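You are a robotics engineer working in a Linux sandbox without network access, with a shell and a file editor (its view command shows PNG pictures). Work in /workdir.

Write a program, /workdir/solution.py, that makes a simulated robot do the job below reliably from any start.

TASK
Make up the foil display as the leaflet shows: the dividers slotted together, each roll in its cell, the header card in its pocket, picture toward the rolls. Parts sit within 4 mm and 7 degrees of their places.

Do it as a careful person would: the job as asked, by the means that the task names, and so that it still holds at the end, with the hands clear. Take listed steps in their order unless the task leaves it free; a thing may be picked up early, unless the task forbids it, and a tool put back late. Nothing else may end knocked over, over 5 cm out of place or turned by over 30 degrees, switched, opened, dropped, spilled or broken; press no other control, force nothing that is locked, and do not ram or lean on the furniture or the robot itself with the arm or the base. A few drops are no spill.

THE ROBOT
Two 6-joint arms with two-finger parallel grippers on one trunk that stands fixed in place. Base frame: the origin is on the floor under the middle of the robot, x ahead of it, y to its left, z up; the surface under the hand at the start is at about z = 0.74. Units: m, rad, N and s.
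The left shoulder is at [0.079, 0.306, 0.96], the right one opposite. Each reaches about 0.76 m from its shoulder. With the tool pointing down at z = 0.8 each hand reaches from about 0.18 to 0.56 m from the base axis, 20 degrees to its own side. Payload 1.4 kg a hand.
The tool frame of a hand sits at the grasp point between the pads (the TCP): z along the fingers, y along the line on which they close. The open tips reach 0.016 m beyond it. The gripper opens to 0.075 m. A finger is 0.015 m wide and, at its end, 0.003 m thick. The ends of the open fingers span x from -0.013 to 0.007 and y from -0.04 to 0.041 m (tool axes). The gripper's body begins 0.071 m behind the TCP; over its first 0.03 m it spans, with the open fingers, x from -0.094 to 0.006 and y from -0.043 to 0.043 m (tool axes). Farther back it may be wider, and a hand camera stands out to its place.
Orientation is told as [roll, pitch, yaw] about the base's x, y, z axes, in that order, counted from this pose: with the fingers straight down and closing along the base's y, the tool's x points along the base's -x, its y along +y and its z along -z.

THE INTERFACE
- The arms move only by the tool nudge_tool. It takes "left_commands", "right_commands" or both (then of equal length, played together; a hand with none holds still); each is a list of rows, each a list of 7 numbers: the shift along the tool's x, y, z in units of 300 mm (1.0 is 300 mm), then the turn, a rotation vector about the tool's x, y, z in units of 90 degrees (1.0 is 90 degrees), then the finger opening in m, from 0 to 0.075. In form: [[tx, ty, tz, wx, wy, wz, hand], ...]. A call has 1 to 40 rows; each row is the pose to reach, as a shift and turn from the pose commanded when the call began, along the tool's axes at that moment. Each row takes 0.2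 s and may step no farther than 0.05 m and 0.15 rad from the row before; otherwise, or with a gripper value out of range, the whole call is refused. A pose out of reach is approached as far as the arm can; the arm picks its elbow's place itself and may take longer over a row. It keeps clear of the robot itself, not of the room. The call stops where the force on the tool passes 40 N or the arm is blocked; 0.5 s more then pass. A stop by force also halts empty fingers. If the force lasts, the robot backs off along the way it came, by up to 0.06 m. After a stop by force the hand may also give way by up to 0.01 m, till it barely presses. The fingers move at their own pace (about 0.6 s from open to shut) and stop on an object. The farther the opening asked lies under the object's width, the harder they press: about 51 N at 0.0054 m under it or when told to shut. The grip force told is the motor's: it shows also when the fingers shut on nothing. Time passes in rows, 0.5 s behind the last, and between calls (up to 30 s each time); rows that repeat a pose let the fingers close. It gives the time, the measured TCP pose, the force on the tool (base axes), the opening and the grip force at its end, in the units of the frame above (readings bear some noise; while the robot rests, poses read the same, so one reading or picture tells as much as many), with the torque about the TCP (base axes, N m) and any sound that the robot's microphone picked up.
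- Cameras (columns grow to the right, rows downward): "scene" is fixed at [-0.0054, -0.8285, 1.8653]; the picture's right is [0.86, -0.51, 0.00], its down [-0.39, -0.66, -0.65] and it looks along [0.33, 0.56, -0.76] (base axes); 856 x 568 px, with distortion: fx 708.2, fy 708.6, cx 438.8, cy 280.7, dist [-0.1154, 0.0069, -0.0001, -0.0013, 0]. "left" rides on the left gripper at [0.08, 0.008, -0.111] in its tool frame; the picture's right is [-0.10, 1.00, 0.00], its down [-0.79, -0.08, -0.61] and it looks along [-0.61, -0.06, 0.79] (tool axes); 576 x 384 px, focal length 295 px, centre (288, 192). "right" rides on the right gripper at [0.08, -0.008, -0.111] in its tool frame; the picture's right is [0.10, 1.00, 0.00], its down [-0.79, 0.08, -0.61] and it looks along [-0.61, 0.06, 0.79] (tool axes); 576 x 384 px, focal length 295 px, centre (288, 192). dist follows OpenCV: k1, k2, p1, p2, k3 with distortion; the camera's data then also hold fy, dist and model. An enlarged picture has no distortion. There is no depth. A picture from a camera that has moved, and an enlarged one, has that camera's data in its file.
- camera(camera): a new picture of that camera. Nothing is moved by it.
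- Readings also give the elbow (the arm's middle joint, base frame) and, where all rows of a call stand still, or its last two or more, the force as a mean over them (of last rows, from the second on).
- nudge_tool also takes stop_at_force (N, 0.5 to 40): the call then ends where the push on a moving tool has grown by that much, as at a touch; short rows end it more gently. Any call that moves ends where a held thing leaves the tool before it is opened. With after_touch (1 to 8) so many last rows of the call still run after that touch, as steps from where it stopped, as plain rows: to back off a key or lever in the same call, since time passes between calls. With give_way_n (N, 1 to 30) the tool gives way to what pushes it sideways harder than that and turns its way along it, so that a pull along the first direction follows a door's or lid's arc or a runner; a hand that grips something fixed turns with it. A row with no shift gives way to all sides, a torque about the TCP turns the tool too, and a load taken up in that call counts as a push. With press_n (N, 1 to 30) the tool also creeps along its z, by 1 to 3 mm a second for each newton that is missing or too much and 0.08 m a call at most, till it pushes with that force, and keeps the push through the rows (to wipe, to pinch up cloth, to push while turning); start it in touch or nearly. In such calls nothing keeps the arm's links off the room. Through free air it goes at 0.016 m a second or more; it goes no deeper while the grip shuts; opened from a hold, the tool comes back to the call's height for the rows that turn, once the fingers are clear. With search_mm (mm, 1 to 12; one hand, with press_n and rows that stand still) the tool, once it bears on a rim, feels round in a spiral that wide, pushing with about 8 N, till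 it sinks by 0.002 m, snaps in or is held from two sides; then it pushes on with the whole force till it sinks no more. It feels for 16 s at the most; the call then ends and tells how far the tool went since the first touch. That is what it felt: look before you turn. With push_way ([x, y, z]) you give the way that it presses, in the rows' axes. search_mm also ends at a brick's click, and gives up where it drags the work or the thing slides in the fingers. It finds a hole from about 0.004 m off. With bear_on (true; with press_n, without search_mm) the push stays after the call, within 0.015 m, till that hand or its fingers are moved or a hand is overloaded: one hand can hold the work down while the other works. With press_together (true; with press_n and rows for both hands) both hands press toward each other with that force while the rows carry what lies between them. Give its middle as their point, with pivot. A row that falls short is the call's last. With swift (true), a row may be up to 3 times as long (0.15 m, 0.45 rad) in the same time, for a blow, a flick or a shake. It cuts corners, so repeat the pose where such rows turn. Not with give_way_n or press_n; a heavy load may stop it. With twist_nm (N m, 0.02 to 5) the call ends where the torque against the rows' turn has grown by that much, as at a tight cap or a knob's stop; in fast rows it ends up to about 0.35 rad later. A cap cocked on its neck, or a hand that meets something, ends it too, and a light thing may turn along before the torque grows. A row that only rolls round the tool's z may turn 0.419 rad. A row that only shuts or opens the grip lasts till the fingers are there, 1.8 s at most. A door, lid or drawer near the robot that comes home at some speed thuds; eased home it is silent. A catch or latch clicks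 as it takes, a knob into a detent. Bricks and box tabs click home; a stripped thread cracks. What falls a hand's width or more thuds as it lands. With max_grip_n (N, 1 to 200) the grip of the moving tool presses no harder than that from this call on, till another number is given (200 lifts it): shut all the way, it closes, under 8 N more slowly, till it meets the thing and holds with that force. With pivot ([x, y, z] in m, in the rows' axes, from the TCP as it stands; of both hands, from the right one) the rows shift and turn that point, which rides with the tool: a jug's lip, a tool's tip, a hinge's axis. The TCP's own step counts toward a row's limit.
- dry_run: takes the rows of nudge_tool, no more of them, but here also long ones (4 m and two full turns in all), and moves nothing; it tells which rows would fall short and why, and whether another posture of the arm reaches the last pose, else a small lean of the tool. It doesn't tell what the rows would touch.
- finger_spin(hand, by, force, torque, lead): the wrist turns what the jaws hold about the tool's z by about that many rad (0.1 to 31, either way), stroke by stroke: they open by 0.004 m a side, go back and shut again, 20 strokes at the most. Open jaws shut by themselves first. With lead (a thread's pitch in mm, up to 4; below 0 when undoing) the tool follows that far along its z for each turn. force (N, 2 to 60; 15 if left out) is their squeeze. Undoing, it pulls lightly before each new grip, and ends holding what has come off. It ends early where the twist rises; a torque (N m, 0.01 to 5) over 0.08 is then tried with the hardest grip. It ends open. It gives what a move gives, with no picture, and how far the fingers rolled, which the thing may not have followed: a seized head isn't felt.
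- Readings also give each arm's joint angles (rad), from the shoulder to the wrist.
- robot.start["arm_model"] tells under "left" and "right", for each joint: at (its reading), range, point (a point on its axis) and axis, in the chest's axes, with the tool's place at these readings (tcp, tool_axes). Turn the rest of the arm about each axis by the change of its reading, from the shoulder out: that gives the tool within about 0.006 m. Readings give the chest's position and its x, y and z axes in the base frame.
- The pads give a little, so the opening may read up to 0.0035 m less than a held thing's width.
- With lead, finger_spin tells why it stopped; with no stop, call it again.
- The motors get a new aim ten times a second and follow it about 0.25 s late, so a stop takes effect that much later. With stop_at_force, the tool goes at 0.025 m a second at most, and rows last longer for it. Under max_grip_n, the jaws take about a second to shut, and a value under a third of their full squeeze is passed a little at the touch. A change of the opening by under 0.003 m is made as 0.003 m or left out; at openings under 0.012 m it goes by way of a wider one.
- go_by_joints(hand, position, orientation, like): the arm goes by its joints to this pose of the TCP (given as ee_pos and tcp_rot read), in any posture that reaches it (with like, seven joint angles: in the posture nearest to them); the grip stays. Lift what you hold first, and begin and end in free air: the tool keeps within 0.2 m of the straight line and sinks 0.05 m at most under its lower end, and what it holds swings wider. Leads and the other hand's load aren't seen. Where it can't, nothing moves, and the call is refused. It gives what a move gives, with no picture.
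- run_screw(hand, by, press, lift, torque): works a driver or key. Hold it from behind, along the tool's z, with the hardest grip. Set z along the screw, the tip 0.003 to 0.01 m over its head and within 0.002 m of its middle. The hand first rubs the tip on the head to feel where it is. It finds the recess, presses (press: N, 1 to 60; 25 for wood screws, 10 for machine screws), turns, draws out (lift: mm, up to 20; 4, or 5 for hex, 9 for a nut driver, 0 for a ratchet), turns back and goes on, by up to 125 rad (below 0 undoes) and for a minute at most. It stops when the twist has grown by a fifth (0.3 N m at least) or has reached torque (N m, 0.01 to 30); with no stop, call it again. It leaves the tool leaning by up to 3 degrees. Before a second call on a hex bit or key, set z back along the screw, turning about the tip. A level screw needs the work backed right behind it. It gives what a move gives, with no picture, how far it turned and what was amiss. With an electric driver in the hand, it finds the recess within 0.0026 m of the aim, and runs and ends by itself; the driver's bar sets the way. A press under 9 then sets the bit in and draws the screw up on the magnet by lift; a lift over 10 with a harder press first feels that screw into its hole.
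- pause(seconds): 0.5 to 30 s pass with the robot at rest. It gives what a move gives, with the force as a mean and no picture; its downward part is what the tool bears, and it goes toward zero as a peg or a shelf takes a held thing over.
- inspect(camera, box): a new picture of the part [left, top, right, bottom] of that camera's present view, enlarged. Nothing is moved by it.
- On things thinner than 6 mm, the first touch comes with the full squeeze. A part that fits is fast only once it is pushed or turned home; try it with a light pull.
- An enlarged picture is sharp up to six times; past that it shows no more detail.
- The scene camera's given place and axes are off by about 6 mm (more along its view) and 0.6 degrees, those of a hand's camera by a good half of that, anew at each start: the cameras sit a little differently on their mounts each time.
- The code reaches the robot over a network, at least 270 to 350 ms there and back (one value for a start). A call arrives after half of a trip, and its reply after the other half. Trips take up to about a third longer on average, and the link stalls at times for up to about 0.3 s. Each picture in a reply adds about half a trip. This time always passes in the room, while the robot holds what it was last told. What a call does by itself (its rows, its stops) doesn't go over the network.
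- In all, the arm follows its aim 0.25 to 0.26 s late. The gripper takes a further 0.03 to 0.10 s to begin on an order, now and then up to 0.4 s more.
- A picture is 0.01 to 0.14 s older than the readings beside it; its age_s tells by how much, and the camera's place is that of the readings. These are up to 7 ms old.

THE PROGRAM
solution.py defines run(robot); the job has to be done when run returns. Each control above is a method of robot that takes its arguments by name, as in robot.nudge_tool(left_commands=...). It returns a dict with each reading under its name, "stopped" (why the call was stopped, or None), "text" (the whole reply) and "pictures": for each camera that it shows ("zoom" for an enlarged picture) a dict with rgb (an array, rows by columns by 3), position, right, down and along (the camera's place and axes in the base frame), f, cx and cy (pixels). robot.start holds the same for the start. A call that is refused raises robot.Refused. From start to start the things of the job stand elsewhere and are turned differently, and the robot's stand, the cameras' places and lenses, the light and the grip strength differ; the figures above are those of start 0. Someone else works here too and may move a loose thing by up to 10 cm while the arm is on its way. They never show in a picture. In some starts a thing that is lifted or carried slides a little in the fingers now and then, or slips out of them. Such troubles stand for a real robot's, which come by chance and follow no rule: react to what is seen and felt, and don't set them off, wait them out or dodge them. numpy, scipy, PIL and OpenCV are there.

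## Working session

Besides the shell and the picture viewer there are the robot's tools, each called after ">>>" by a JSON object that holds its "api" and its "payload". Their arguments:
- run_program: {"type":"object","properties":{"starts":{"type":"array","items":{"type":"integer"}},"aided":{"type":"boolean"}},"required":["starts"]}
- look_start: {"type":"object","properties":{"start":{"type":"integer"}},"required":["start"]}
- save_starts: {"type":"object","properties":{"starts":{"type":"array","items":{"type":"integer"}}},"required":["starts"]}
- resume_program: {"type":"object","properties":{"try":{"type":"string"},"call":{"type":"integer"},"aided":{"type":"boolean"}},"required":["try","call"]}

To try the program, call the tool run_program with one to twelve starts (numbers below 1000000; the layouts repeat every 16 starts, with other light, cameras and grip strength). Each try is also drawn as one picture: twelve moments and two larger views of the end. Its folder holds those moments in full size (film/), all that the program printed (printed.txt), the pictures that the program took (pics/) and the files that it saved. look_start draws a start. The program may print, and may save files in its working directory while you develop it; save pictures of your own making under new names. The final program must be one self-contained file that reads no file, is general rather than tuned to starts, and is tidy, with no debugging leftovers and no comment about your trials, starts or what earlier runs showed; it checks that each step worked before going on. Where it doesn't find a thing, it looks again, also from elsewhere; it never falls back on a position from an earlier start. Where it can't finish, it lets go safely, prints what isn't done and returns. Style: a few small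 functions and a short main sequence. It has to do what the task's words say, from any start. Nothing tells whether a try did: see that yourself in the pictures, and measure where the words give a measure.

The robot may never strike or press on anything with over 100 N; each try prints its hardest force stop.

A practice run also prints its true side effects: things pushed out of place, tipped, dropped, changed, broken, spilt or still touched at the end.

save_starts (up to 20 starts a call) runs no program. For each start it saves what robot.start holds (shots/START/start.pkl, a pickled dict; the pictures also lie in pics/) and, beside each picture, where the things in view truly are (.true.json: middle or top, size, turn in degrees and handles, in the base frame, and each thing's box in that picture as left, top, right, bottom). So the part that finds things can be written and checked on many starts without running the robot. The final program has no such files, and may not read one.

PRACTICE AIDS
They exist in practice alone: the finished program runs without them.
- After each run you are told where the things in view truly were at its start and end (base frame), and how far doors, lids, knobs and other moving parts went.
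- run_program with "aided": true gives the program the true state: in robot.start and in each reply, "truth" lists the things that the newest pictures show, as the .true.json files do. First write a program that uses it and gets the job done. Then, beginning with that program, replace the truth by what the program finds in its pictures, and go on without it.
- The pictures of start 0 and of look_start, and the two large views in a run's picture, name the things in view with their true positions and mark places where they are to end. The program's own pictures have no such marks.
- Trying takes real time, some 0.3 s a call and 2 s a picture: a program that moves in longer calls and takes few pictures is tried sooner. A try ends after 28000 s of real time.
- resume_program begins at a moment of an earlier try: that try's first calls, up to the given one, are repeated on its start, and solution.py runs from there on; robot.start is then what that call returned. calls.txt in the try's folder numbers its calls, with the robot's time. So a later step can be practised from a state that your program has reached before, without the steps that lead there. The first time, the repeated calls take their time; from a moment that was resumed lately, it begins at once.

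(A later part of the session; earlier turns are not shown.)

```bash
cd /workdir && wc -l src/*.py dev/hook.py && cat mk.sh && cat src/a_geometry.py src/d_arm.py
```

```text
   74 src/a_geometry.py
  293 src/b_vision.py
  118 src/c_search.py
  169 src/d_arm.py
  147 src/e_bench.py
  262 src/f_plan.py
  267 src/g_work.py
   46 src/h_job.py
   34 src/z_main.py
   91 dev/hook.py
 1501 total
#!/bin/bash
cat /workdir/src/[a-y]_*.py ${1:-/workdir/src/z_main.py} /workdir/dev/hook.py > /workdir/solution.py
python3 -m py_compile /workdir/solution.py
"""Makes up the foil display: dividers, rolls, header card.

The hand cameras find each thing by fitting a block model of it to the edges in
the picture. One hand carries a part while the other looks on, and the part is
steered into its seat as both cameras see it against the box.
Lengths are in mm, angles in degrees, and poses are 4 x 4 matrices.
"""
import itertools

import cv2
import numpy as np
from numpy.linalg import inv, norm
from scipy.optimize import least_squares
from scipy.spatial.transform import Rotation

TABLE = 740.0


class Trouble(Exception):
    """A step that could not be done."""


# ---------------------------------------------------------------- geometry

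def rigid(axes, place):
    matrix = np.eye(4)
    matrix[:3, :3], matrix[:3, 3] = axes, place
    return matrix


def pose(x=0, y=0, z=0, yaw=0, pitch=0, roll=0):
    turn = Rotation.from_euler("xyz", [roll, pitch, yaw], degrees=True)
    return rigid(turn.as_matrix(), [x, y, z])


def from_step(step):
    """The pose for a shift and a rotation vector."""
    return rigid(Rotation.from_rotvec(step[3:], degrees=True).as_matrix(), step[:3])


def step_between(a, b):
    """The shift and rotation vector from a to b, along a's axes."""
    change = inv(a) @ b
    return np.r_[change[:3, 3], Rotation.from_matrix(change[:3, :3]).as_rotvec(degrees=True)]


def between(a, b, share):
    return a @ from_step(share * step_between(a, b))


def apply(matrix, points):
    return np.asarray(points) @ matrix[:3, :3].T + matrix[:3, 3]


def bearing(vector):
    return np.degrees(np.arctan2(vector[1], vector[0]))


def levelled(where):
    """The pose set flat on the table."""
    return pose(*where[:2, 3], TABLE, bearing(where[:, 0]))


def corners(x0, x1, y0, y1, z0, z1):
    return np.array(list(itertools.product((x0, x1), (y0, y1), (z0, z1))), float)


DOWN = pose(pitch=180)


def hand_pose(x, y, z, yaw=0, tilt=0):
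    """A tool pose with the fingers down, tilted so that they point toward yaw."""
    return pose(x, y, z, yaw, -tilt) @ DOWN


# ---------------------------------------------------------------- arms

UPPER_ARM, FOREARM, ELBOW_BEND = 264.0, np.hypot(245, 60), bearing([245, 60])
JOINT_RANGE = np.degrees([[-2.583, -1.536, 0.241, -1.536, 0.035, -2.059],
                          [3.019, 2.059, 3.054, 1.536, 3.107, 2.059]])
BACKLASH = 0.15
TRAVEL = TABLE + 200
FINGERTIPS = np.array([[4.5, -39, 15.5], [4.5, 39, 15.5]])


def tool_at(side, joints):
    swing, shoulder, elbow, pitch, lean, roll = joints
    return (pose(60, 300 * side, 960, yaw=-side * swing) @ pose(20, pitch=shoulder)
            @ pose(0, 0, UPPER_ARM, pitch=elbow - 90) @ pose(245, 0, 60, pitch=pitch - 90)
            @ pose(0, 0, -74, roll=side * (lean - 90)) @ pose(yaw=side * roll) @ hand_pose(-44, 0, -166.3))


def joints_for(side, tool):
    """The joint angles for a tool pose, and the span from shoulder to wrist that it takes."""
    wrist = apply(tool, [-44, 0, -166.3]) - [60, 300 * side, 960]
    turned = pose(yaw=-bearing(wrist)) @ tool
    lean, pitch = np.degrees(np.arcsin(turned[1, 2])), bearing([-turned[2, 2], turned[0, 2]])
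    roll = bearing((inv(pose(pitch=-pitch, roll=lean)) @ turned @ DOWN)[:, 0])
    out = norm(wrist[:2]) - 20 - 74 * np.sin(np.radians(pitch))
    up = wrist[2] + 74 * np.cos(np.radians(pitch))
    span = np.hypot(out, up)
    bend = np.arccos(min(1, (span ** 2 - UPPER_ARM ** 2 - FOREARM ** 2) / (2 * UPPER_ARM * FOREARM)))
    shoulder = bearing([up, out]) - bearing([UPPER_ARM + FOREARM * np.cos(bend), FOREARM * np.sin(bend)])
    elbow = np.degrees(bend) + ELBOW_BEND
    joints = [-side * bearing(wrist), shoulder, elbow, 180 - pitch - shoulder - elbow, 90 + side * lean, side * roll]
    return np.array(joints), span


def hand_hulls(opening):
    """Convex pieces of the hand in the tool frame: fingers, body, wrist and camera."""
    hulls = [corners(-96, 8, -45, 45, -103, -69), corners(-78, -10, -34, 34, -200, -100),
             corners(-150, -10, -36, 36, -200, -132), corners(66, 94, -22, 22, -127, -97)]
    for side in (-1, 1):
        slices = [corners(back, 9, side * (opening / 2 - 1.5), side * (opening / 2 + thick), z, z)
                  for back, thick, z in ((-10, 4.5, 17), (-42, 15, -20), (-96, 34, -52), (-96, 34, -71))]
        hulls += [np.vstack(pair) for pair in zip(slices, slices[1:])]
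    return hulls


def camera_pose(picture):
    axes = np.c_[picture["right"], picture["down"], picture["along"]]
    return rigid(Rotation.from_matrix(axes).as_matrix(), 1000 * np.array(picture["position"]))


class Arm:
    """One arm. Its pose is the true one as far as offsets, the errors of its joint readings, are known."""

    def __init__(self, robot, name):
        self.robot, self.name, self.side = robot, name, 1 if name == "left" else -1
        self.offsets, self.slack, self.joints, self.opening = np.zeros(6), 0.0, None, 75.0
        self.read(robot.start)
        self.command = self.reading
        picture = robot.start["pictures"][name]
        self.mount = inv(self.reading) @ camera_pose(picture)
        self.focal, self.centre = picture["f"], np.array([picture["cx"], picture["cy"]])

    def read(self, reply):
        turn = Rotation.from_euler("xyz", reply[self.name + "_tcp_rot"]).as_matrix()
        self.reading = rigid(turn, 1000 * np.array(reply[self.name + "_ee_pos"])) @ DOWN
        self.width = 1000 * reply[self.name + "_opening"]
        joints = joints_for(self.side, self.reading)[0]
        if self.joints is not None:
            self.slack = np.clip(self.slack + self.joints[0] - joints[0], -BACKLASH, BACKLASH)
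        self.joints = joints

    @property
    def angles(self):
        return self.joints + self.slack * np.eye(6)[0]

    @property
    def pose(self):
        return tool_at(self.side, self.angles + self.offsets)

    @property
    def aim(self):
        """Where the tool was last told to be."""
        return tool_at(self.side, joints_for(self.side, self.command)[0] + self.offsets)

    def reaches(self, goal, span=503):
        joints, needed = joints_for(self.side, goal)
        joints -= self.offsets
        return needed < span and all(joints > JOINT_RANGE[0] + 3) and all(joints < JOINT_RANGE[1] - 3)

    def azimuth(self, point):
        return bearing(np.subtract(point[:2], [60, 300 * self.side]))

    def command_for(self, goal):
        return tool_at(self.side, joints_for(self.side, goal)[0] - self.offsets)

    def rows(self, goals):
        steps = [step_between(self.command, self.command_for(goal)) / np.repeat([300, 90], 3) for goal in goals]
        return {self.name + "_commands": [step.tolist() + [self.opening / 1000] for step in steps]}

    def has_room(self, goals):
        return "fall short" not in self.robot.dry_run(**self.rows(goals))["text"]

    def follow(self, goals, **options):
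        """Runs through tool poses, one a row; tells whether nothing stopped it."""
        for first in range(0, len(goals), 40):
            reply = self.robot.nudge_tool(**self.rows(goals[first:first + 40]), **options)
            self.read(reply)
            if reply["stopped"] or "out of reach" in reply["text"]:
                self.command = self.reading
                if "left the tool" in reply["text"]:
                    raise Trouble(f"something slipped from the {self.name} hand")
                return False
            self.command = self.command_for(goals[:first + 40][-1])
        return True

    def move(self, *stops, pace=30, **options):
        """Goes along straight lines through the stops, at pace mm a row, and comes to rest."""
        goals = [self.aim]
        for stop in stops:
            start, step = goals[-1], step_between(goals[-1], stop)
            count = int(max(norm(step[:3]) / pace, norm(step[3:]) / min(pace / 2, 6))) + 1
            goals += [between(start, stop, (row + 1) / count) for row in range(count)]
        return self.follow(goals[1:] + goals[-1:] * (4 if pace > 10 else 1), **options)

    def go(self, *stops, pace=30):
        """A move through free air that has to arrive."""
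        for _ in range(3):
            arrived = self.move(*stops, pace=pace)
            miss = step_between(self.pose, stops[-1])
            if arrived and norm(miss[:3]) < 15 and norm(miss[3:]) < 5:
                return
            self.command, stops = self.reading, stops[-1:]
        raise Trouble(f"the {self.name} hand is held up")

    def travel(self, goal, height=TRAVEL):
        """Rises to height, crosses and comes down on the goal."""
        stops = []
        for end in (self.aim, goal):
            lifted = [pose(z=lift) @ end for lift in np.arange(max(0, height - end[2, 3]), 0, -5)]
            stops += [stop for stop in lifted if self.reaches(stop, 508)][:1]
        self.go(*stops, goal)

    def shift(self, *stops, pace=4, **options):
        """Goes slowly through the stops, allowing for how far the tool now is off its aim."""
        lag = inv(self.pose) @ self.aim
        self.move(*[stop @ lag for stop in stops], pace=pace, **options)

    def grip(self, opening, **options):
        self.opening = float(opening)
        self.follow([self.aim] * 2, **options)

    def holds(self, thing):
        least, most = (30, 67) if thing.is_round else (0.6, 6)
        return self.opening == 0 and least < self.width < most

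    def hulls(self, tool=None, opening=None):
        tool = self.pose if tool is None else tool
        return [apply(tool, hull) for hull in hand_hulls(self.width if opening is None else opening)]

    def vantage(self, target, distance, yaw, tilt, lowest=TRAVEL):
        """A tool pose whose camera sees the target clear of the fingers, from that far or as reach allows."""
        for inward, steeper in itertools.product((0, 0.12, 0.25, 0.5, 1), range(0, 44, 4)):
            tool = hand_pose(0, 0, 0, yaw + inward * (self.azimuth(target) - yaw), tilt + steeper)
            lens, sight = tool[:3, :3] @ self.mount[:3, 3], tool[:3, :3] @ [-0.33, 0, 0.94]
            tool[:3, 3] = target - lens - sight * max(distance, (target[2] - lens[2] - lowest) / sight[2])
            if self.reaches(tool):
                return tool
        raise Trouble(f"the {self.name} camera cannot get to see the place")
```

```bash
cd /workdir && cat src/e_bench.py dev/hook.py dev/x9.py
```

```text
# ---------------------------------------------------------------- the bench

class Bench:
    """The arms and all that is known of the things on the table."""

    def __init__(self, robot):
        self.robot = robot
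        self.left, self.right = Arm(robot, "left"), Arm(robot, "right")
        self.box, self.rest, self.card = make_box(), make_rest(), make_card()
        self.dividers = [make_divider(f"divider {index + 1}", index < 2) for index in range(4)]
        self.rolls = [make_roll(colour) for colour in COLOURS]
        for index, part in enumerate(self.dividers + [self.card]):
            part.holder, part.place = self.rest, pose(45 * index - 90, 0, 6, yaw=-90)
        self.homes = {}

    def things(self):
        """Every thing whose pose is known."""
        every = [self.box, self.rest, self.card] + self.dividers + self.rolls
        return [thing for thing in every if getattr(thing.holder or thing, "place", True) is not None]

    def other(self, arm):
        return self.right if arm is self.left else self.left

    def group(self, base):
        """A base with the parts that stand in it, each with its place."""
        parts = self.dividers + self.rolls + [self.card]
        return [(base, np.eye(4))] + [(part, part.place) for part in parts if part.holder is base]

    def scene(self, *without):
        return [(thing, thing.pose) for thing in self.things() if thing not in without]

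    def look(self, arm, points=None, window=None):
        """A picture by that arm's camera, enlarged on the points or on a window of pixels."""
        camera = arm.pose @ arm.mount
        if points is not None:
            seen = apply(inv(camera), points)
            pixels = arm.focal * seen[:, :2] / np.maximum(seen[:, 2:], 1) + arm.centre
            low = np.clip(pixels.min(0) - 15, 0, [480, 320])
            window = np.r_[low, np.clip(pixels.max(0) + 15, low + [96, 64], [576, 384])]
        if window is None:
            picture = self.robot.camera(camera=arm.name)["pictures"][arm.name]
        else:
            picture = self.robot.inspect(camera=arm.name, box=[int(edge) for edge in window])["pictures"]["zoom"]
        return View(picture, camera, self.left.hulls() + self.right.hulls())

    def park(self, arm):
        home = hand_pose(270, 320 * arm.side, TRAVEL + 50, tilt=15)
        if norm(step_between(arm.pose, home)) > 20:
            arm.travel(home)


def match(bench, view, base, guess, doubt, **options):
    """Fits a thing, with the dividers in it, to a view; rolls have play, and count only when they fill the box."""
    firm = [base] + bench.dividers + bench.rolls * all(roll.holder is base for roll in bench.rolls)
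    group = [(body, place) for body, place in bench.group(base) if body in firm]
    others = [] if base.place is None else bench.scene(*dict(group))
    return fit([view], group, guess, doubt, [(body, guess @ inv(base.pose) @ at) for body, at in others], **options)


def sight(bench, view, thing, guess, doubt):
    """Where the view shows a thing that should be near the guess."""
    where, share = match(bench, view, thing, guess, doubt)
    if share < 0.5:
        raise Trouble(f"the {thing.name} is not where it was")
    return where


def hunt(bench, arm, base):
    """Searches the table for the box or the rest, from one place after another."""
    across = 0 if base is bench.box else 250
    places = [(x, y + across) for x, y in ((480, 0), (390, 0), (560, 0), (450, 110), (450, -110))]
    arm.opening = 75
    for x, y in places if base.place is None else [base.pose[:2, 3]] + places:
        target = np.array([x, y, TABLE + 20])
        arm.travel(arm.vantage(target, 440, arm.azimuth(target), 15))
        view = bench.look(arm)
        guess, score = search(view, bench.group(base), (270, 700, across - 200, across + 200), range(-64, 65, 8))
        if score > 0.45:
            where, share = max((match(bench, view, base, start, (12, 12, 15, 4, 4, 5), enough=0.8)
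                                for start in (guess, guess @ pose(yaw=-90 * np.sign(bearing(guess[:, 0]))))),
                               key=lambda result: result[1])
            if share > 0.55:
                return base.put(where)
    raise Trouble(f"the {base.name} is not to be seen")


def find_fingertips(views, mount):
    """The rays to the two open fingertips, which are what stays dark in all of the views."""
    grey, rays = np.max([view.rgb.mean(2) for view in views], 0), []
    for centre in views[0].pixels(apply(inv(mount), FINGERTIPS)):
        grid = centre + np.stack(np.meshgrid(*[np.arange(-40, 40, 0.25)] * 2), -1)
        patch = np.uint8(sample(grey, grid))
        labels = cv2.connectedComponents(cv2.threshold(patch, 0, 1, cv2.THRESH_BINARY_INV | cv2.THRESH_OTSU)[1])[1]
        rows, columns = np.nonzero(labels == np.bincount(labels[labels > 0]).argmax())
        apex = grid[rows, columns][rows < rows.min() + 12].mean(0)
        rays.append(views[0].rays(apex))
    return np.array(rays)


def solve_offsets(bench, sightings, mounts, fingertips):
    """Sets the joint offsets, camera mounts and box pose that best explain the sightings; gives the worst miss."""
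    first = bench.box.pose

    def misses(values):
        bench.box.put(pose(*(first[:2, 3] + 50 * values[:2]), TABLE, bearing(first[:, 0]) + 10 * values[2]))
        rows = []
        for arm, own in zip(mounts, values[3:].reshape(-1, 12)):
            arm.offsets = own[:6] * [2, 2, 2, 4, 3, 3]
            arm.mount = mounts[arm] @ from_step(own[6:] * [3, 3, 5, 0.35, 0.35, 0.35])
            if arm in fingertips:
                seen = apply(inv(arm.mount), FINGERTIPS)
                rows.append((seen / seen[:, 2:] - fingertips[arm]).ravel() / 0.002)
        for arm, angles, seen in sightings:
            where = tool_at(arm.side, angles + arm.offsets) @ arm.mount @ seen
            rows.append(step_between(bench.box.pose, where) / [1, 1, 1, 0.3, 0.3, 0.3])
        return np.concatenate([values] + rows)

    values = least_squares(misses, np.zeros(3 + 12 * len(mounts)), ftol=1e-3).x
    return np.abs(misses(values)[len(values):]).max()


def calibrate(bench):
    """Learns where the hands truly are by looking at the box from many postures."""
    mounts = {arm: arm.mount for arm in (bench.right, bench.left)}
    for _ in range(3):
        sightings, fingertips = [], {}
        for arm, other in itertools.permutations(mounts):
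            bench.park(other)
            hunt(bench, arm, bench.box)
            views = []
            for turn, tilt, distance in ((0, 25, 420), (45, 20, 360), (40, 5, 330), (0, 40, 420), (0, 5, 330),
                                         (-50, 5, 330), (-35, 25, 380)):
                target = bench.box.pose[:3, 3] + [0, 0, 20]
                arm.go(arm.vantage(target, distance, arm.azimuth(target) + turn * arm.side, tilt))
                views.append(bench.look(arm, window=(144, 0, 432, 192)))
                where, share = fit(views[-1:], bench.group(bench.box), bench.box.pose, (12, 12, 12, 3, 3, 3),
                                   enough=0.8, tries=16)
                if share > 0.65:
                    sightings.append((arm, arm.angles, inv(views[-1].camera) @ where))
                    solve_offsets(bench, sightings, mounts, fingertips)
            fingertips[arm] = find_fingertips(views, mounts[arm])
        enough = all(sum(sighting[0] is arm for sighting in sightings) >= 4 for arm in mounts)
        if enough and solve_offsets(bench, sightings, mounts, fingertips) < 8:
            return
    raise Trouble("the hands could not be calibrated")


# ---- development hooks
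import pickle, time, traceback
np.set_printoptions(precision=1,suppress=True,linewidth=200)
_LOG=[];_TXT=open('log.txt','w');_STATE={'call':0,'truth':{}}
def say(*a):
    print('[%d]'%_STATE['call'],*a,file=_TXT,flush=True)
class _Robot:
    def __init__(s,r): s.r=r;s.start=r.start;s.Refused=r.Refused
    def __getattr__(s,n):
        f=getattr(s.r,n)
        def g(**k):
            _snap();o=f(**k);_STATE['call']+=1
            if o.get('truth'): _STATE['truth']=o['truth']
            if n in('camera','inspect') and 'arms' in _STATE:
                p=list(o['pictures'].values())[0];a=_STATE['arms'][k['camera']]
                d=step_between(a.reading@a._m0,camera_pose(p))
                if norm(d)>2.5: say('  drift',d)
            if 'clock' in o: _STATE['reply']=o
            odd=[l for l in o['text'].split('\n') if n=='nudge_tool' and not l.startswith(('clock','left_','right_','chest','left joints','right joints','stops so far'))]
            if odd or o.get('stopped'): say('TEXT',o.get('stopped'),odd)
            return o
        return g
_View_init=View.__init__
def _vi(s,picture,camera,hulls):
    _View_init(s,picture,camera,hulls);s.id=len(_LOG)
    _LOG.append(dict(rgb=cv2.imencode('.jpg',picture['rgb'],[cv2.IMWRITE_JPEG_QUALITY,97,cv2.IMWRITE_JPEG_SAMPLING_FACTOR,cv2.IMWRITE_JPEG_SAMPLING_FACTOR_444])[1],f=picture['f'],cx=picture['cx'],cy=picture['cy'],camera=camera,hulls=hulls,truth=_STATE['truth'],call=_STATE['call'],fits=[]))
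View.__init__=_vi
_fit=fit
def fit(views,group,guess,doubt,others=(),**k):
    t=time.time();w,q=_fit(views,group,guess,doubt,others,**k)
    say('fit',group[0][0].name,[v.id for v in views],'q %.2f'%q,'moved',step_between(guess,w),'%.1fs'%(time.time()-t))
    _LOG[views[0].id]['fits'].append(dict(views=[(v.id,v.camera) for v in views],group=[(b.name,p) for b,p in group],guess=guess,doubt=doubt,others=[(b.name,p) for b,p in others],where=w,q=q))
    return w,q
_search=search
def search(*a):
    w,s=_search(*a);say('search',a[1][0][0].name,a[0].id,'%.2f'%s,w[:2,3],'%.0f'%bearing(w[:,0]));return w,s
_solve=solve_offsets
def solve_offsets(bench,sightings,mounts,tips):
    t=time.time();m=_solve(bench,sightings,mounts,tips)
    if len(tips)==2:
        say('calib miss %.1f n %d %.1fs'%(m,len(sightings),time.time()-t),'box',bench.box.pose[:2,3],'%.1f'%bearing(bench.box.pose[:,0]))
        for a in mounts: say('   ',a.name,a.offsets,'mount',(a.mount-mounts[a])[:3,3],step_between(mounts[a],a.mount)[3:])
        pickle.dump(([(a.name,q,s) for a,q,s in sightings],{a.name:m for a,m in mounts.items()},{a.name:t for a,t in tips.items()}),open('calib.pkl','wb'))
    return m
_run=run
def run(robot):
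    try: _run(_Robot(robot))
    except Exception: say(traceback.format_exc());print(traceback.format_exc()[-700:])
    finally: _snap();pickle.dump(_SNAPS,open('states.pkl','wb'));pickle.dump(_LOG,open('views.pkl','wb'));_TXT.close()
_follow=Arm.follow
def _fo(s,goals,**k):
    j0=s.joints.copy();o=_follow(s,goals,**k);m=step_between(goals[-1],s.pose)
    if norm(m[:3])>12 or norm(m[3:])>3.5 or _STATE.get('verbose'):
        j,sp=joints_for(s.side,goals[-1])
        say('  mv',s.name[0],len(goals),'to',goals[-1][:3,3],'miss',s.pose[:3,3]-goals[-1][:3,3],'dj',s.joints+s.offsets-j,'span %.0f'%sp,'F',np.array(_STATE['reply'][s.name+'_ft_force']),'w %.1f'%s.width,*(['j',j-s.offsets] if norm(m[:3])>8 else []))
    return o
Arm.follow=_fo
_Arm_init=Arm.__init__
def _ai(s,robot,name):
    _Arm_init(s,robot,name);s._m0=s.mount.copy();_STATE.setdefault('arms',{})[name]=s
Arm.__init__=_ai
# state snapshots for resuming
_SNAPS={}
def _snap():
    b=_STATE.get('bench');J=_STATE.get('jobs')
    if b is None or J is None: return
    T=[b.box,b.rest,b.card]+b.dividers+b.rolls
    _SNAPS[_STATE['call']]=dict(arms={a.name:(a.offsets.copy(),a.mount.copy(),a.slack,a.opening,a.command) for a in(b.left,b.right)},
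        things={t.name:(t.holder and t.holder.name,t.place) for t in T},jobs=[(j.grip,j.is_done) for j in J],homes={k.name:v for k,v in b.homes.items()})
def restore(robot,run,call):
    st=dict(robot.start);st['pictures']={n:robot.r.camera(camera=n)['pictures'][n] for n in('left','right')};robot.start=st
    b=Bench(robot);J=list_jobs(b);s=pickle.load(open(f'/workdir/runs/{run}/states.pkl','rb'))[call];_STATE['call']=call+2
    T={t.name:t for t in [b.box,b.rest,b.card,b.left,b.right]+b.dividers+b.rolls}
    for a in(b.left,b.right): a.offsets,a.mount,a.slack,a.opening,a.command=s['arms'][a.name]
    for n,(h,p) in s['things'].items(): T[n].holder,T[n].place=T.get(h),p
    for j,(g,d) in zip(J,s['jobs']): j.grip,j.is_done=g,d
    b.homes={T[k]:v for k,v in s.get('homes',{}).items()}
    return b,J
_list_jobs=list_jobs
def list_jobs(b):
    _STATE['bench']=b;_STATE['jobs']=_list_jobs(b);return _STATE['jobs']
def truth(*names):
    return [(t['name'][:9],np.round(np.array(t['centre'])*1e3),t['yaw'],t['tilt']) for t in _STATE['truth'] if any(n in t['name'] for n in names)]
def restore_old(robot,run,done):
    st=dict(robot.start);st['pictures']={n:robot.r.camera(camera=n)['pictures'][n] for n in('left','right')};robot.start=st
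    b=Bench(robot);J=list_jobs(b);S,M,F=pickle.load(open(f'/workdir/runs/{run}/calib.pkl','rb'));A={'left':b.left,'right':b.right}
    S=[(A[n],q,s) for n,q,s in S];b.box.put(levelled(tool_at(S[0][0].side,S[0][1])@M[S[0][0].name]@S[0][2]))
    solve_offsets(b,S,{A[n]:m for n,m in M.items()},{A[n]:m for n,m in F.items()})
    for j in J[:done]: j.is_done=True;j.part.holder,j.part.place=b.box,j.seat
    return b,J
import os
def attempt(step, *arguments):
    try:
        step(*arguments)
    except (Trouble, arguments[0].robot.Refused) as trouble:
        print(f"Not done: {trouble}.")
def run(robot):
    run_,call=open('/workdir/dev/resume.txt').read().split()
    bench,jobs=restore(robot,run_,int(call))
    for job in jobs:
        if not job.is_done:
            say('JOB',job.part.name);complete(bench,jobs,job)
    attempt(Bench.park, bench, bench.right)
    for base in bench.homes:
        attempt(push_back, bench, base)
    for arm in (bench.left, bench.right):
        attempt(Bench.park, bench, arm)
```

```bash
cd /workdir && cat src/f_plan.py
```

```text
def look_around(bench, near):
    """Views of the table from one place after another, the nearest first."""
    places = ((400, -200), (540, -150), (540, -330), (330, -330), (330, -80), (580, 0), (450, -450), (380, 130), (500, 270))
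    for x, y in sorted(places, key=lambda place: norm(np.subtract(place, near))):
        yield view_of(bench, np.array([x, y, TABLE + 64]), 380)


def view_of(bench, target, distance, turn=0):
    """A view of the target by the hand on whose side it lies, steep where the robot's stand would hide it."""
    arm = bench.left if target[1] > 40 else bench.right
    bench.park(bench.other(arm))
    arm.opening = 75
    arm.travel(arm.vantage(target, distance, arm.azimuth(target) + turn, min(10 + abs(turn) / 3, target[0] / 4 - 70)))
    return bench.look(arm)


def survey(bench):
    """Finds the rolls that stand on the table."""
    best = {roll: 0.15 for roll in bench.rolls if roll.holder is None}
    for roll in best:
        roll.put(None)
    for view in itertools.islice(look_around(bench, (430, -220)), 7):
        for roll, (score, where) in zip(bench.rolls, spot_rolls(view, (230, 800, -520, 160))):
            if score > best.get(roll, np.inf):
                best[roll] = score
                roll.put(where)
        if min(best.values(), default=1) > 0.45:
            return


def seek(bench, part, near):
    """Finds a part however it lies: first by its colour, then by its edges as seen from two sides."""
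    part.put(None)
    tried = []
    for view in look_around(bench, near):
        for spot in stray_spots(view, stray_colour(view, part, bench.scene())):
            if all(norm(spot - old) > 50 for old in tried):
                tried.append(spot)
                views = [view_of(bench, spot, 300, turn) for turn in (-40, 40)]
                colours = [stray_colour(view, part, bench.scene()) for view in views]
                where, share = max((fit(views, [(part, pose(*-part.middle))], guess @ pose(*part.middle),
                                        (5, 5, 5, 8, 8, 8), bench.scene(), tries=4)
                                    for guess in stray_poses(views, colours, part, spot)), key=lambda result: result[1])
                say('seek', part.name, spot, '%.2f' % share, where[:3, 3], where[:3, 2] * 10, truth(part.name.split()[0]))
                if share > 0.5:
                    return part.put(where @ pose(*-part.middle))


def find(bench, arm, base, turns=(0,)):
    """Takes new looks at the box or the rest, near where it is thought to be; gives them in one frame."""
    target, views = base.pose[:3, 3] + [0, 0, 20], []
    arm.opening = 75
    for turn in turns:
        arm.travel(arm.vantage(target, 380, arm.azimuth(target) + turn, 20))
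        views.append(bench.look(arm, apply(base.pose, 1.5 * base.corners)))
        where = sight(bench, views[-1], base, base.pose, (12, 12, 5, 1.5, 1.5, 6))
        if len(views) == 1:
            base.put(levelled(where))
        views[-1].camera = base.pose @ inv(where) @ views[-1].camera
    return views


# ---------------------------------------------------------------- planning

ROLL_OPENING, ROLL_GRIP, CARD_GRIP = 54, 37, 105


def fingers_at(x, y, z, yaw=0, tilt=20):
    """The tool pose that has its fingertips at this point."""
    return hand_pose(x, y, z, yaw, tilt) @ pose(z=-16)


class Job:
    """How a part goes into the box.

    seat is its pose in the box and grip the tool's pose on the part. The other poses count from
    the seat: the part is first looked at in entry, is steered to within play of start, and then
    goes through the stages, after each of which it has to be seen within leeway of its way.
    """

    def __init__(self, part, arm, seat, grip, start, play, stages, leeway=(5, 4, 3.5)):
        self.part, self.arm, self.seat, self.grip = part, arm, seat, grip
        self.entry, self.start, self.play, self.stages = pose(z=15) @ start, start, play, stages
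        self.leeway, self.is_done = leeway, False

    def can_seat(self, box, span=503):
        tool = box @ self.seat @ self.grip
        return all(self.arm.reaches(pose(z=lift) @ tool, span) for lift in (0, self.start[2, 3] + 20))


def on_corner(corner, x, y, z, lean):
    """The pose of a flat part that leans, with its lowest corner at x, y, z."""
    return pose(x, y, z, pitch=lean * np.sign(corner)) @ pose(-corner)


def divider_job(bench, index):
    """One corner dips in first and is drawn against the wall, so that the other end clears the far wall."""
    aside = PITCH / 2 * (-1) ** index
    seat = pose(MIDDLE + aside, 0, FLOOR, yaw=-90) if index < 2 else pose(MIDDLE, -aside, FLOOR)
    way = [on_corner(-62, x, 0, z, lean) for x, z, lean in (
        (-60.5, 35 if index < 2 else 41, 4), (-60.5, 29, 4), (-66, 28, 4), (-65.5, 22.5, 4), (-62.5, 20, 1.5))]
    stages = [way[1:], [pose(z=10)], [pose(z=-1)]]
    return Job(bench.dividers[index], bench.left, seat, fingers_at(0, 0, 18), way[0], 1.1, stages)


def roll_job(bench, index):
    """The roll is held by its upper half, and slides the last of the way by itself."""
    seat = pose(MIDDLE + PITCH * (1 - index // 3), PITCH * (1 - index % 3), FLOOR, yaw=45)
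    return Job(bench.rolls[index], bench.right, seat, fingers_at(0, 0, ROLL_GRIP), pose(z=43), 1.1,
               [[pose(z=30)], [pose(z=21)]], (12, 12, 6))


def card_job(bench):
    """One corner is set down behind the rolls and slid into the pocket, and is then drawn against its end."""
    way = [on_corner(61.5, *place) for place in (
        (58, -3.7, 43, 3.5), (58, -3.7, 31, 3.5), (58, 4.5, 28.5, 3.5), (58, 1, 26, 3.5),
        (65, 1.5, 26, 3.5), (64.5, 1, 22.5, 3.5), (62.5, 0.5, 19, 1))]
    job = Job(bench.card, bench.left, pose(64.8, 0, FLOOR, yaw=-90), fingers_at(0, 0, CARD_GRIP, tilt=25),
              way[0], 1.9, [way[1:4], way[4:], [pose(z=-1)]], (6, 5.5, 3.5))
    job.entry = pose(0, 12, 8) @ job.start
    return job


def list_jobs(bench):
    """The leaflet's steps."""
    return ([divider_job(bench, index) for index in range(4)] + [roll_job(bench, index) for index in range(9)]
            + [card_job(bench)])


def above(thing, where, grip, gap):
    """The gripping pose, raised till the fingertips are gap above the top of a thing that stands there."""
    depth = apply(where, thing.corners)[:, 2].max() - apply(where @ grip, [0, 0, 16])[2]
    return pose(z=depth + gap) @ where @ grip


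def can_take(arm, thing, where, grip, span=503):
    return arm.reaches(where @ grip, span) and arm.reaches(above(thing, where, grip, 20), span)


def outline(thing, where):
    """Points along the edges of a thing's bulk, if it stood there."""
    return apply(where, np.vstack([np.linspace(a, b, 15) for a, b in itertools.combinations(thing.corners, 2)]))


def plan_rest(bench, job):
    """The place, along its own length, to which the rest has to be drawn for the card to be in reach."""
    for pull, tilt in sorted(itertools.product(range(0, 200, 10), (25, 20, 10, 0)), key=lambda p: p[0] - 3 * p[1]):
        where, job.grip = levelled(bench.rest.pose) @ pose(-pull), fingers_at(0, 0, CARD_GRIP, tilt=tilt)
        on_table = apply(where, bench.rest.corners)[:, 0].min() > 225
        if on_table and can_take(job.arm, job.part, where @ job.part.place, job.grip, 490):
            return where
    raise Trouble("the header card cannot be brought within reach")


def plan_box(bench, jobs):
    """The nearest free place for the box at which all these jobs are in reach."""
    start = levelled(bench.box.pose)
    others = [thing for thing in [bench.rest] + bench.rolls if thing.holder is None and thing.place is not None]
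    room = [min(20, thing.distance(outline(bench.box, start)) - 2) for thing in others]
    moves = itertools.product(range(-240, 61, 10), range(-120, 201, 10), range(-20, 61, 5))
    for x, y, turn in sorted(moves, key=lambda move: norm(np.multiply(move, [1, 1, 2]))):
        where = pose(x, y) @ start @ pose(yaw=turn)
        if where[0, 3] > 340 and all(job.can_seat(where, 488) for job in reversed(jobs)):
            swept = np.vstack([outline(bench.box, between(start, where, share)) for share in np.linspace(0, 1, 7)])
            if all(thing.distance(swept) > gap for thing, gap in zip(others, room)):
                return where
    raise Trouble("the box cannot be brought within reach")


def hand_points(opening):
    return np.vstack([np.linspace(a, b, 7) for hull in hand_hulls(opening) for a, b in itertools.combinations(hull, 2)])


def room_for(points, things):
    """How far, up to 10 mm, the points stay from the things and the table."""
    near = [thing for thing in things if norm(thing.pose[:2, 3] - points[:, :2].mean(0)) < 280]
    return min([thing.distance(points) for thing in near] + [points[:, 2].min() - TABLE, 10])


def plan_roll(bench, job):
    """Sets the job's grip, and turns the round roll's frame, so that the hand has reach and room."""
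    roll, arm, box, hand = job.part, job.arm, levelled(bench.box.pose), hand_points(ROLL_OPENING)
    others, options = [thing for thing in bench.things() if thing is not roll], []
    for tilt in range(20, 56, 5):
        job.grip = fingers_at(0, 0, ROLL_GRIP, tilt=tilt)
        at_seat = apply(box @ job.seat @ job.stages[-1][-1] @ job.grip, hand)
        room = room_for(at_seat, [thing for thing in others if thing.is_round and thing.holder is None])
        for turn in range(-70, 71, 10) if job.can_seat(box, 495) else ():
            where = pose(*roll.pose[:2, 3], TABLE, arm.azimuth(roll.pose[:, 3]) + turn)
            if can_take(arm, roll, where, job.grip, 497):
                merit = min(room, room_for(apply(where @ job.grip, hand), others)) - 0.25 * tilt - 0.04 * abs(turn)
                options.append((merit, job.grip, where))
    if not options:
        raise Trouble(f"the {roll.name} is out of reach")
    _, job.grip, where = max(options, key=lambda option: option[0])
    roll.put(where)


def plan_rescue(bench, roll):
    """The arm, opening and grip with which to take a fallen roll, and the tilt at which it then stands, if any."""
    middle, axis = apply(roll.pose, roll.middle), roll.pose[:3, 2] * np.sign(roll.pose[2, 2])
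    others, options = [thing for thing in bench.things() if thing is not roll], []
    for arm, turn, tilt, along in itertools.product((bench.right, bench.left), range(-112, 113, 4),
                                                    (-35, -15, 0, 15, 30, 50), (0, 18)):
        tool = hand_pose(*middle + along * axis, arm.azimuth(middle) + turn, tilt) @ pose(z=-11)
        x, y, z = axis @ tool[:3, :3]
        opening = ROLL_OPENING if abs(y) < 0.036 else 75 if abs(y) > 0.995 and not along else None
        if opening and can_take(arm, roll, roll.pose, inv(roll.pose) @ tool, 500):
            upright = (bearing([z, x]) + 90) % 180 - 90
            upright = upright if opening < 75 and -44 < upright < 59 else None
            room = min(room_for(apply(tool, hand_points(opening)), others), 6)
            merit = room + 4 * (upright is not None) - 0.15 * along - 0.01 * abs(turn) - 5 * abs(y) * (opening < 75)
            options.append((merit, arm, opening, inv(roll.pose) @ tool, upright))
    if not options:
        raise Trouble(f"the {roll.name} lies out of reach")
    return max(options, key=lambda option: option[0])[1:]


def plan_set_down(bench, arm, roll, grip, upright):
    """The tool pose that sets a held roll on the nearest roomy spot, upright or else lying."""
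    others, hand = [thing for thing in bench.things() if thing is not roll], hand_points(75)
    tilt = upright
    if upright is None:
        tilt = (bearing(inv(grip)[[2, 0], 2]) % 180 - 90) * (abs(grip[2, 1]) < 0.5)
    options = []
    for x, y, turn in itertools.product(range(310, 500, 30), range(-400, 121, 30), range(-100, 101, 25)):
        tool = hand_pose(x, y, 0, arm.azimuth([x, y]) + turn, tilt)
        tool[2, 3] = TABLE + 2 - apply(tool @ inv(grip), roll.points)[:, 2].min()
        if all(arm.reaches(pose(z=lift) @ tool, 495) for lift in (0, 80)):
            gap = min(min(thing.distance(tool[None, :3, 3]) for thing in others), 75 if upright is not None else 130)
            options.append((gap - 0.1 * norm((tool - roll.pose)[:2, 3]) - 0.05 * abs(turn), tool))
    for _, tool in sorted(options, key=lambda option: -option[0]):
        if room_for(apply(tool, hand), others) > 3:
            return tool
    raise Trouble(f"there is no room to stand the {roll.name} up")


def push_stances(bench, base, way):
    """Openings and tool poses for a push along x on a wall at x = 0: with both fingertips, or the side of one."""
    height, lean = (8, 0) if base is bench.rest else (22, 15)
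    sideways = [(6, pose(-9, 0, height, pitch=-lean) @ fingers_at(0, 0, 0, yaw, tilt))
                for tilt in (15, 0) for yaw in (-90, 90)]
    if base is bench.rest:
        return sideways
    return [(50, fingers_at(-7, 0, 24, tilt=tilt)) for tilt in (45, 35, 25)] + sideways * int(way == 0)


def plan_push(bench, base, gap):
    """The arm, its opening and its stops for one stroke that narrows the gap, and where the base then stands."""
    axis = int(abs(gap[1]) > 22 or gap[0] < 22 and base is bench.box)
    shift = np.copysign(max(abs(gap[axis]), 20), gap[axis]) * np.eye(2)[axis]
    turn = np.clip(gap[5], -0.35 * norm(shift), 0.35 * norm(shift))
    goal, way = base.pose @ pose(*shift, yaw=turn), bearing(shift)
    wall = pose(MIDDLE * axis, yaw=way) @ pose(-base.corners[:, axis].max(), -40 * turn / norm(shift))
    for (opening, stance), arm in itertools.product(push_stances(bench, base, way), (bench.left, bench.right)):
        start, touch = base.pose @ wall @ pose(-15) @ stance, wall @ stance
        stops = [pose(z=60) @ start, start, base.pose @ touch, pose(z=3) @ goal @ touch]
        if all(arm.reaches(stop) for stop in stops) and arm.has_room(stops):
            return arm, opening, stops, goal
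    raise Trouble(f"the {base.name} cannot be pushed back")
```

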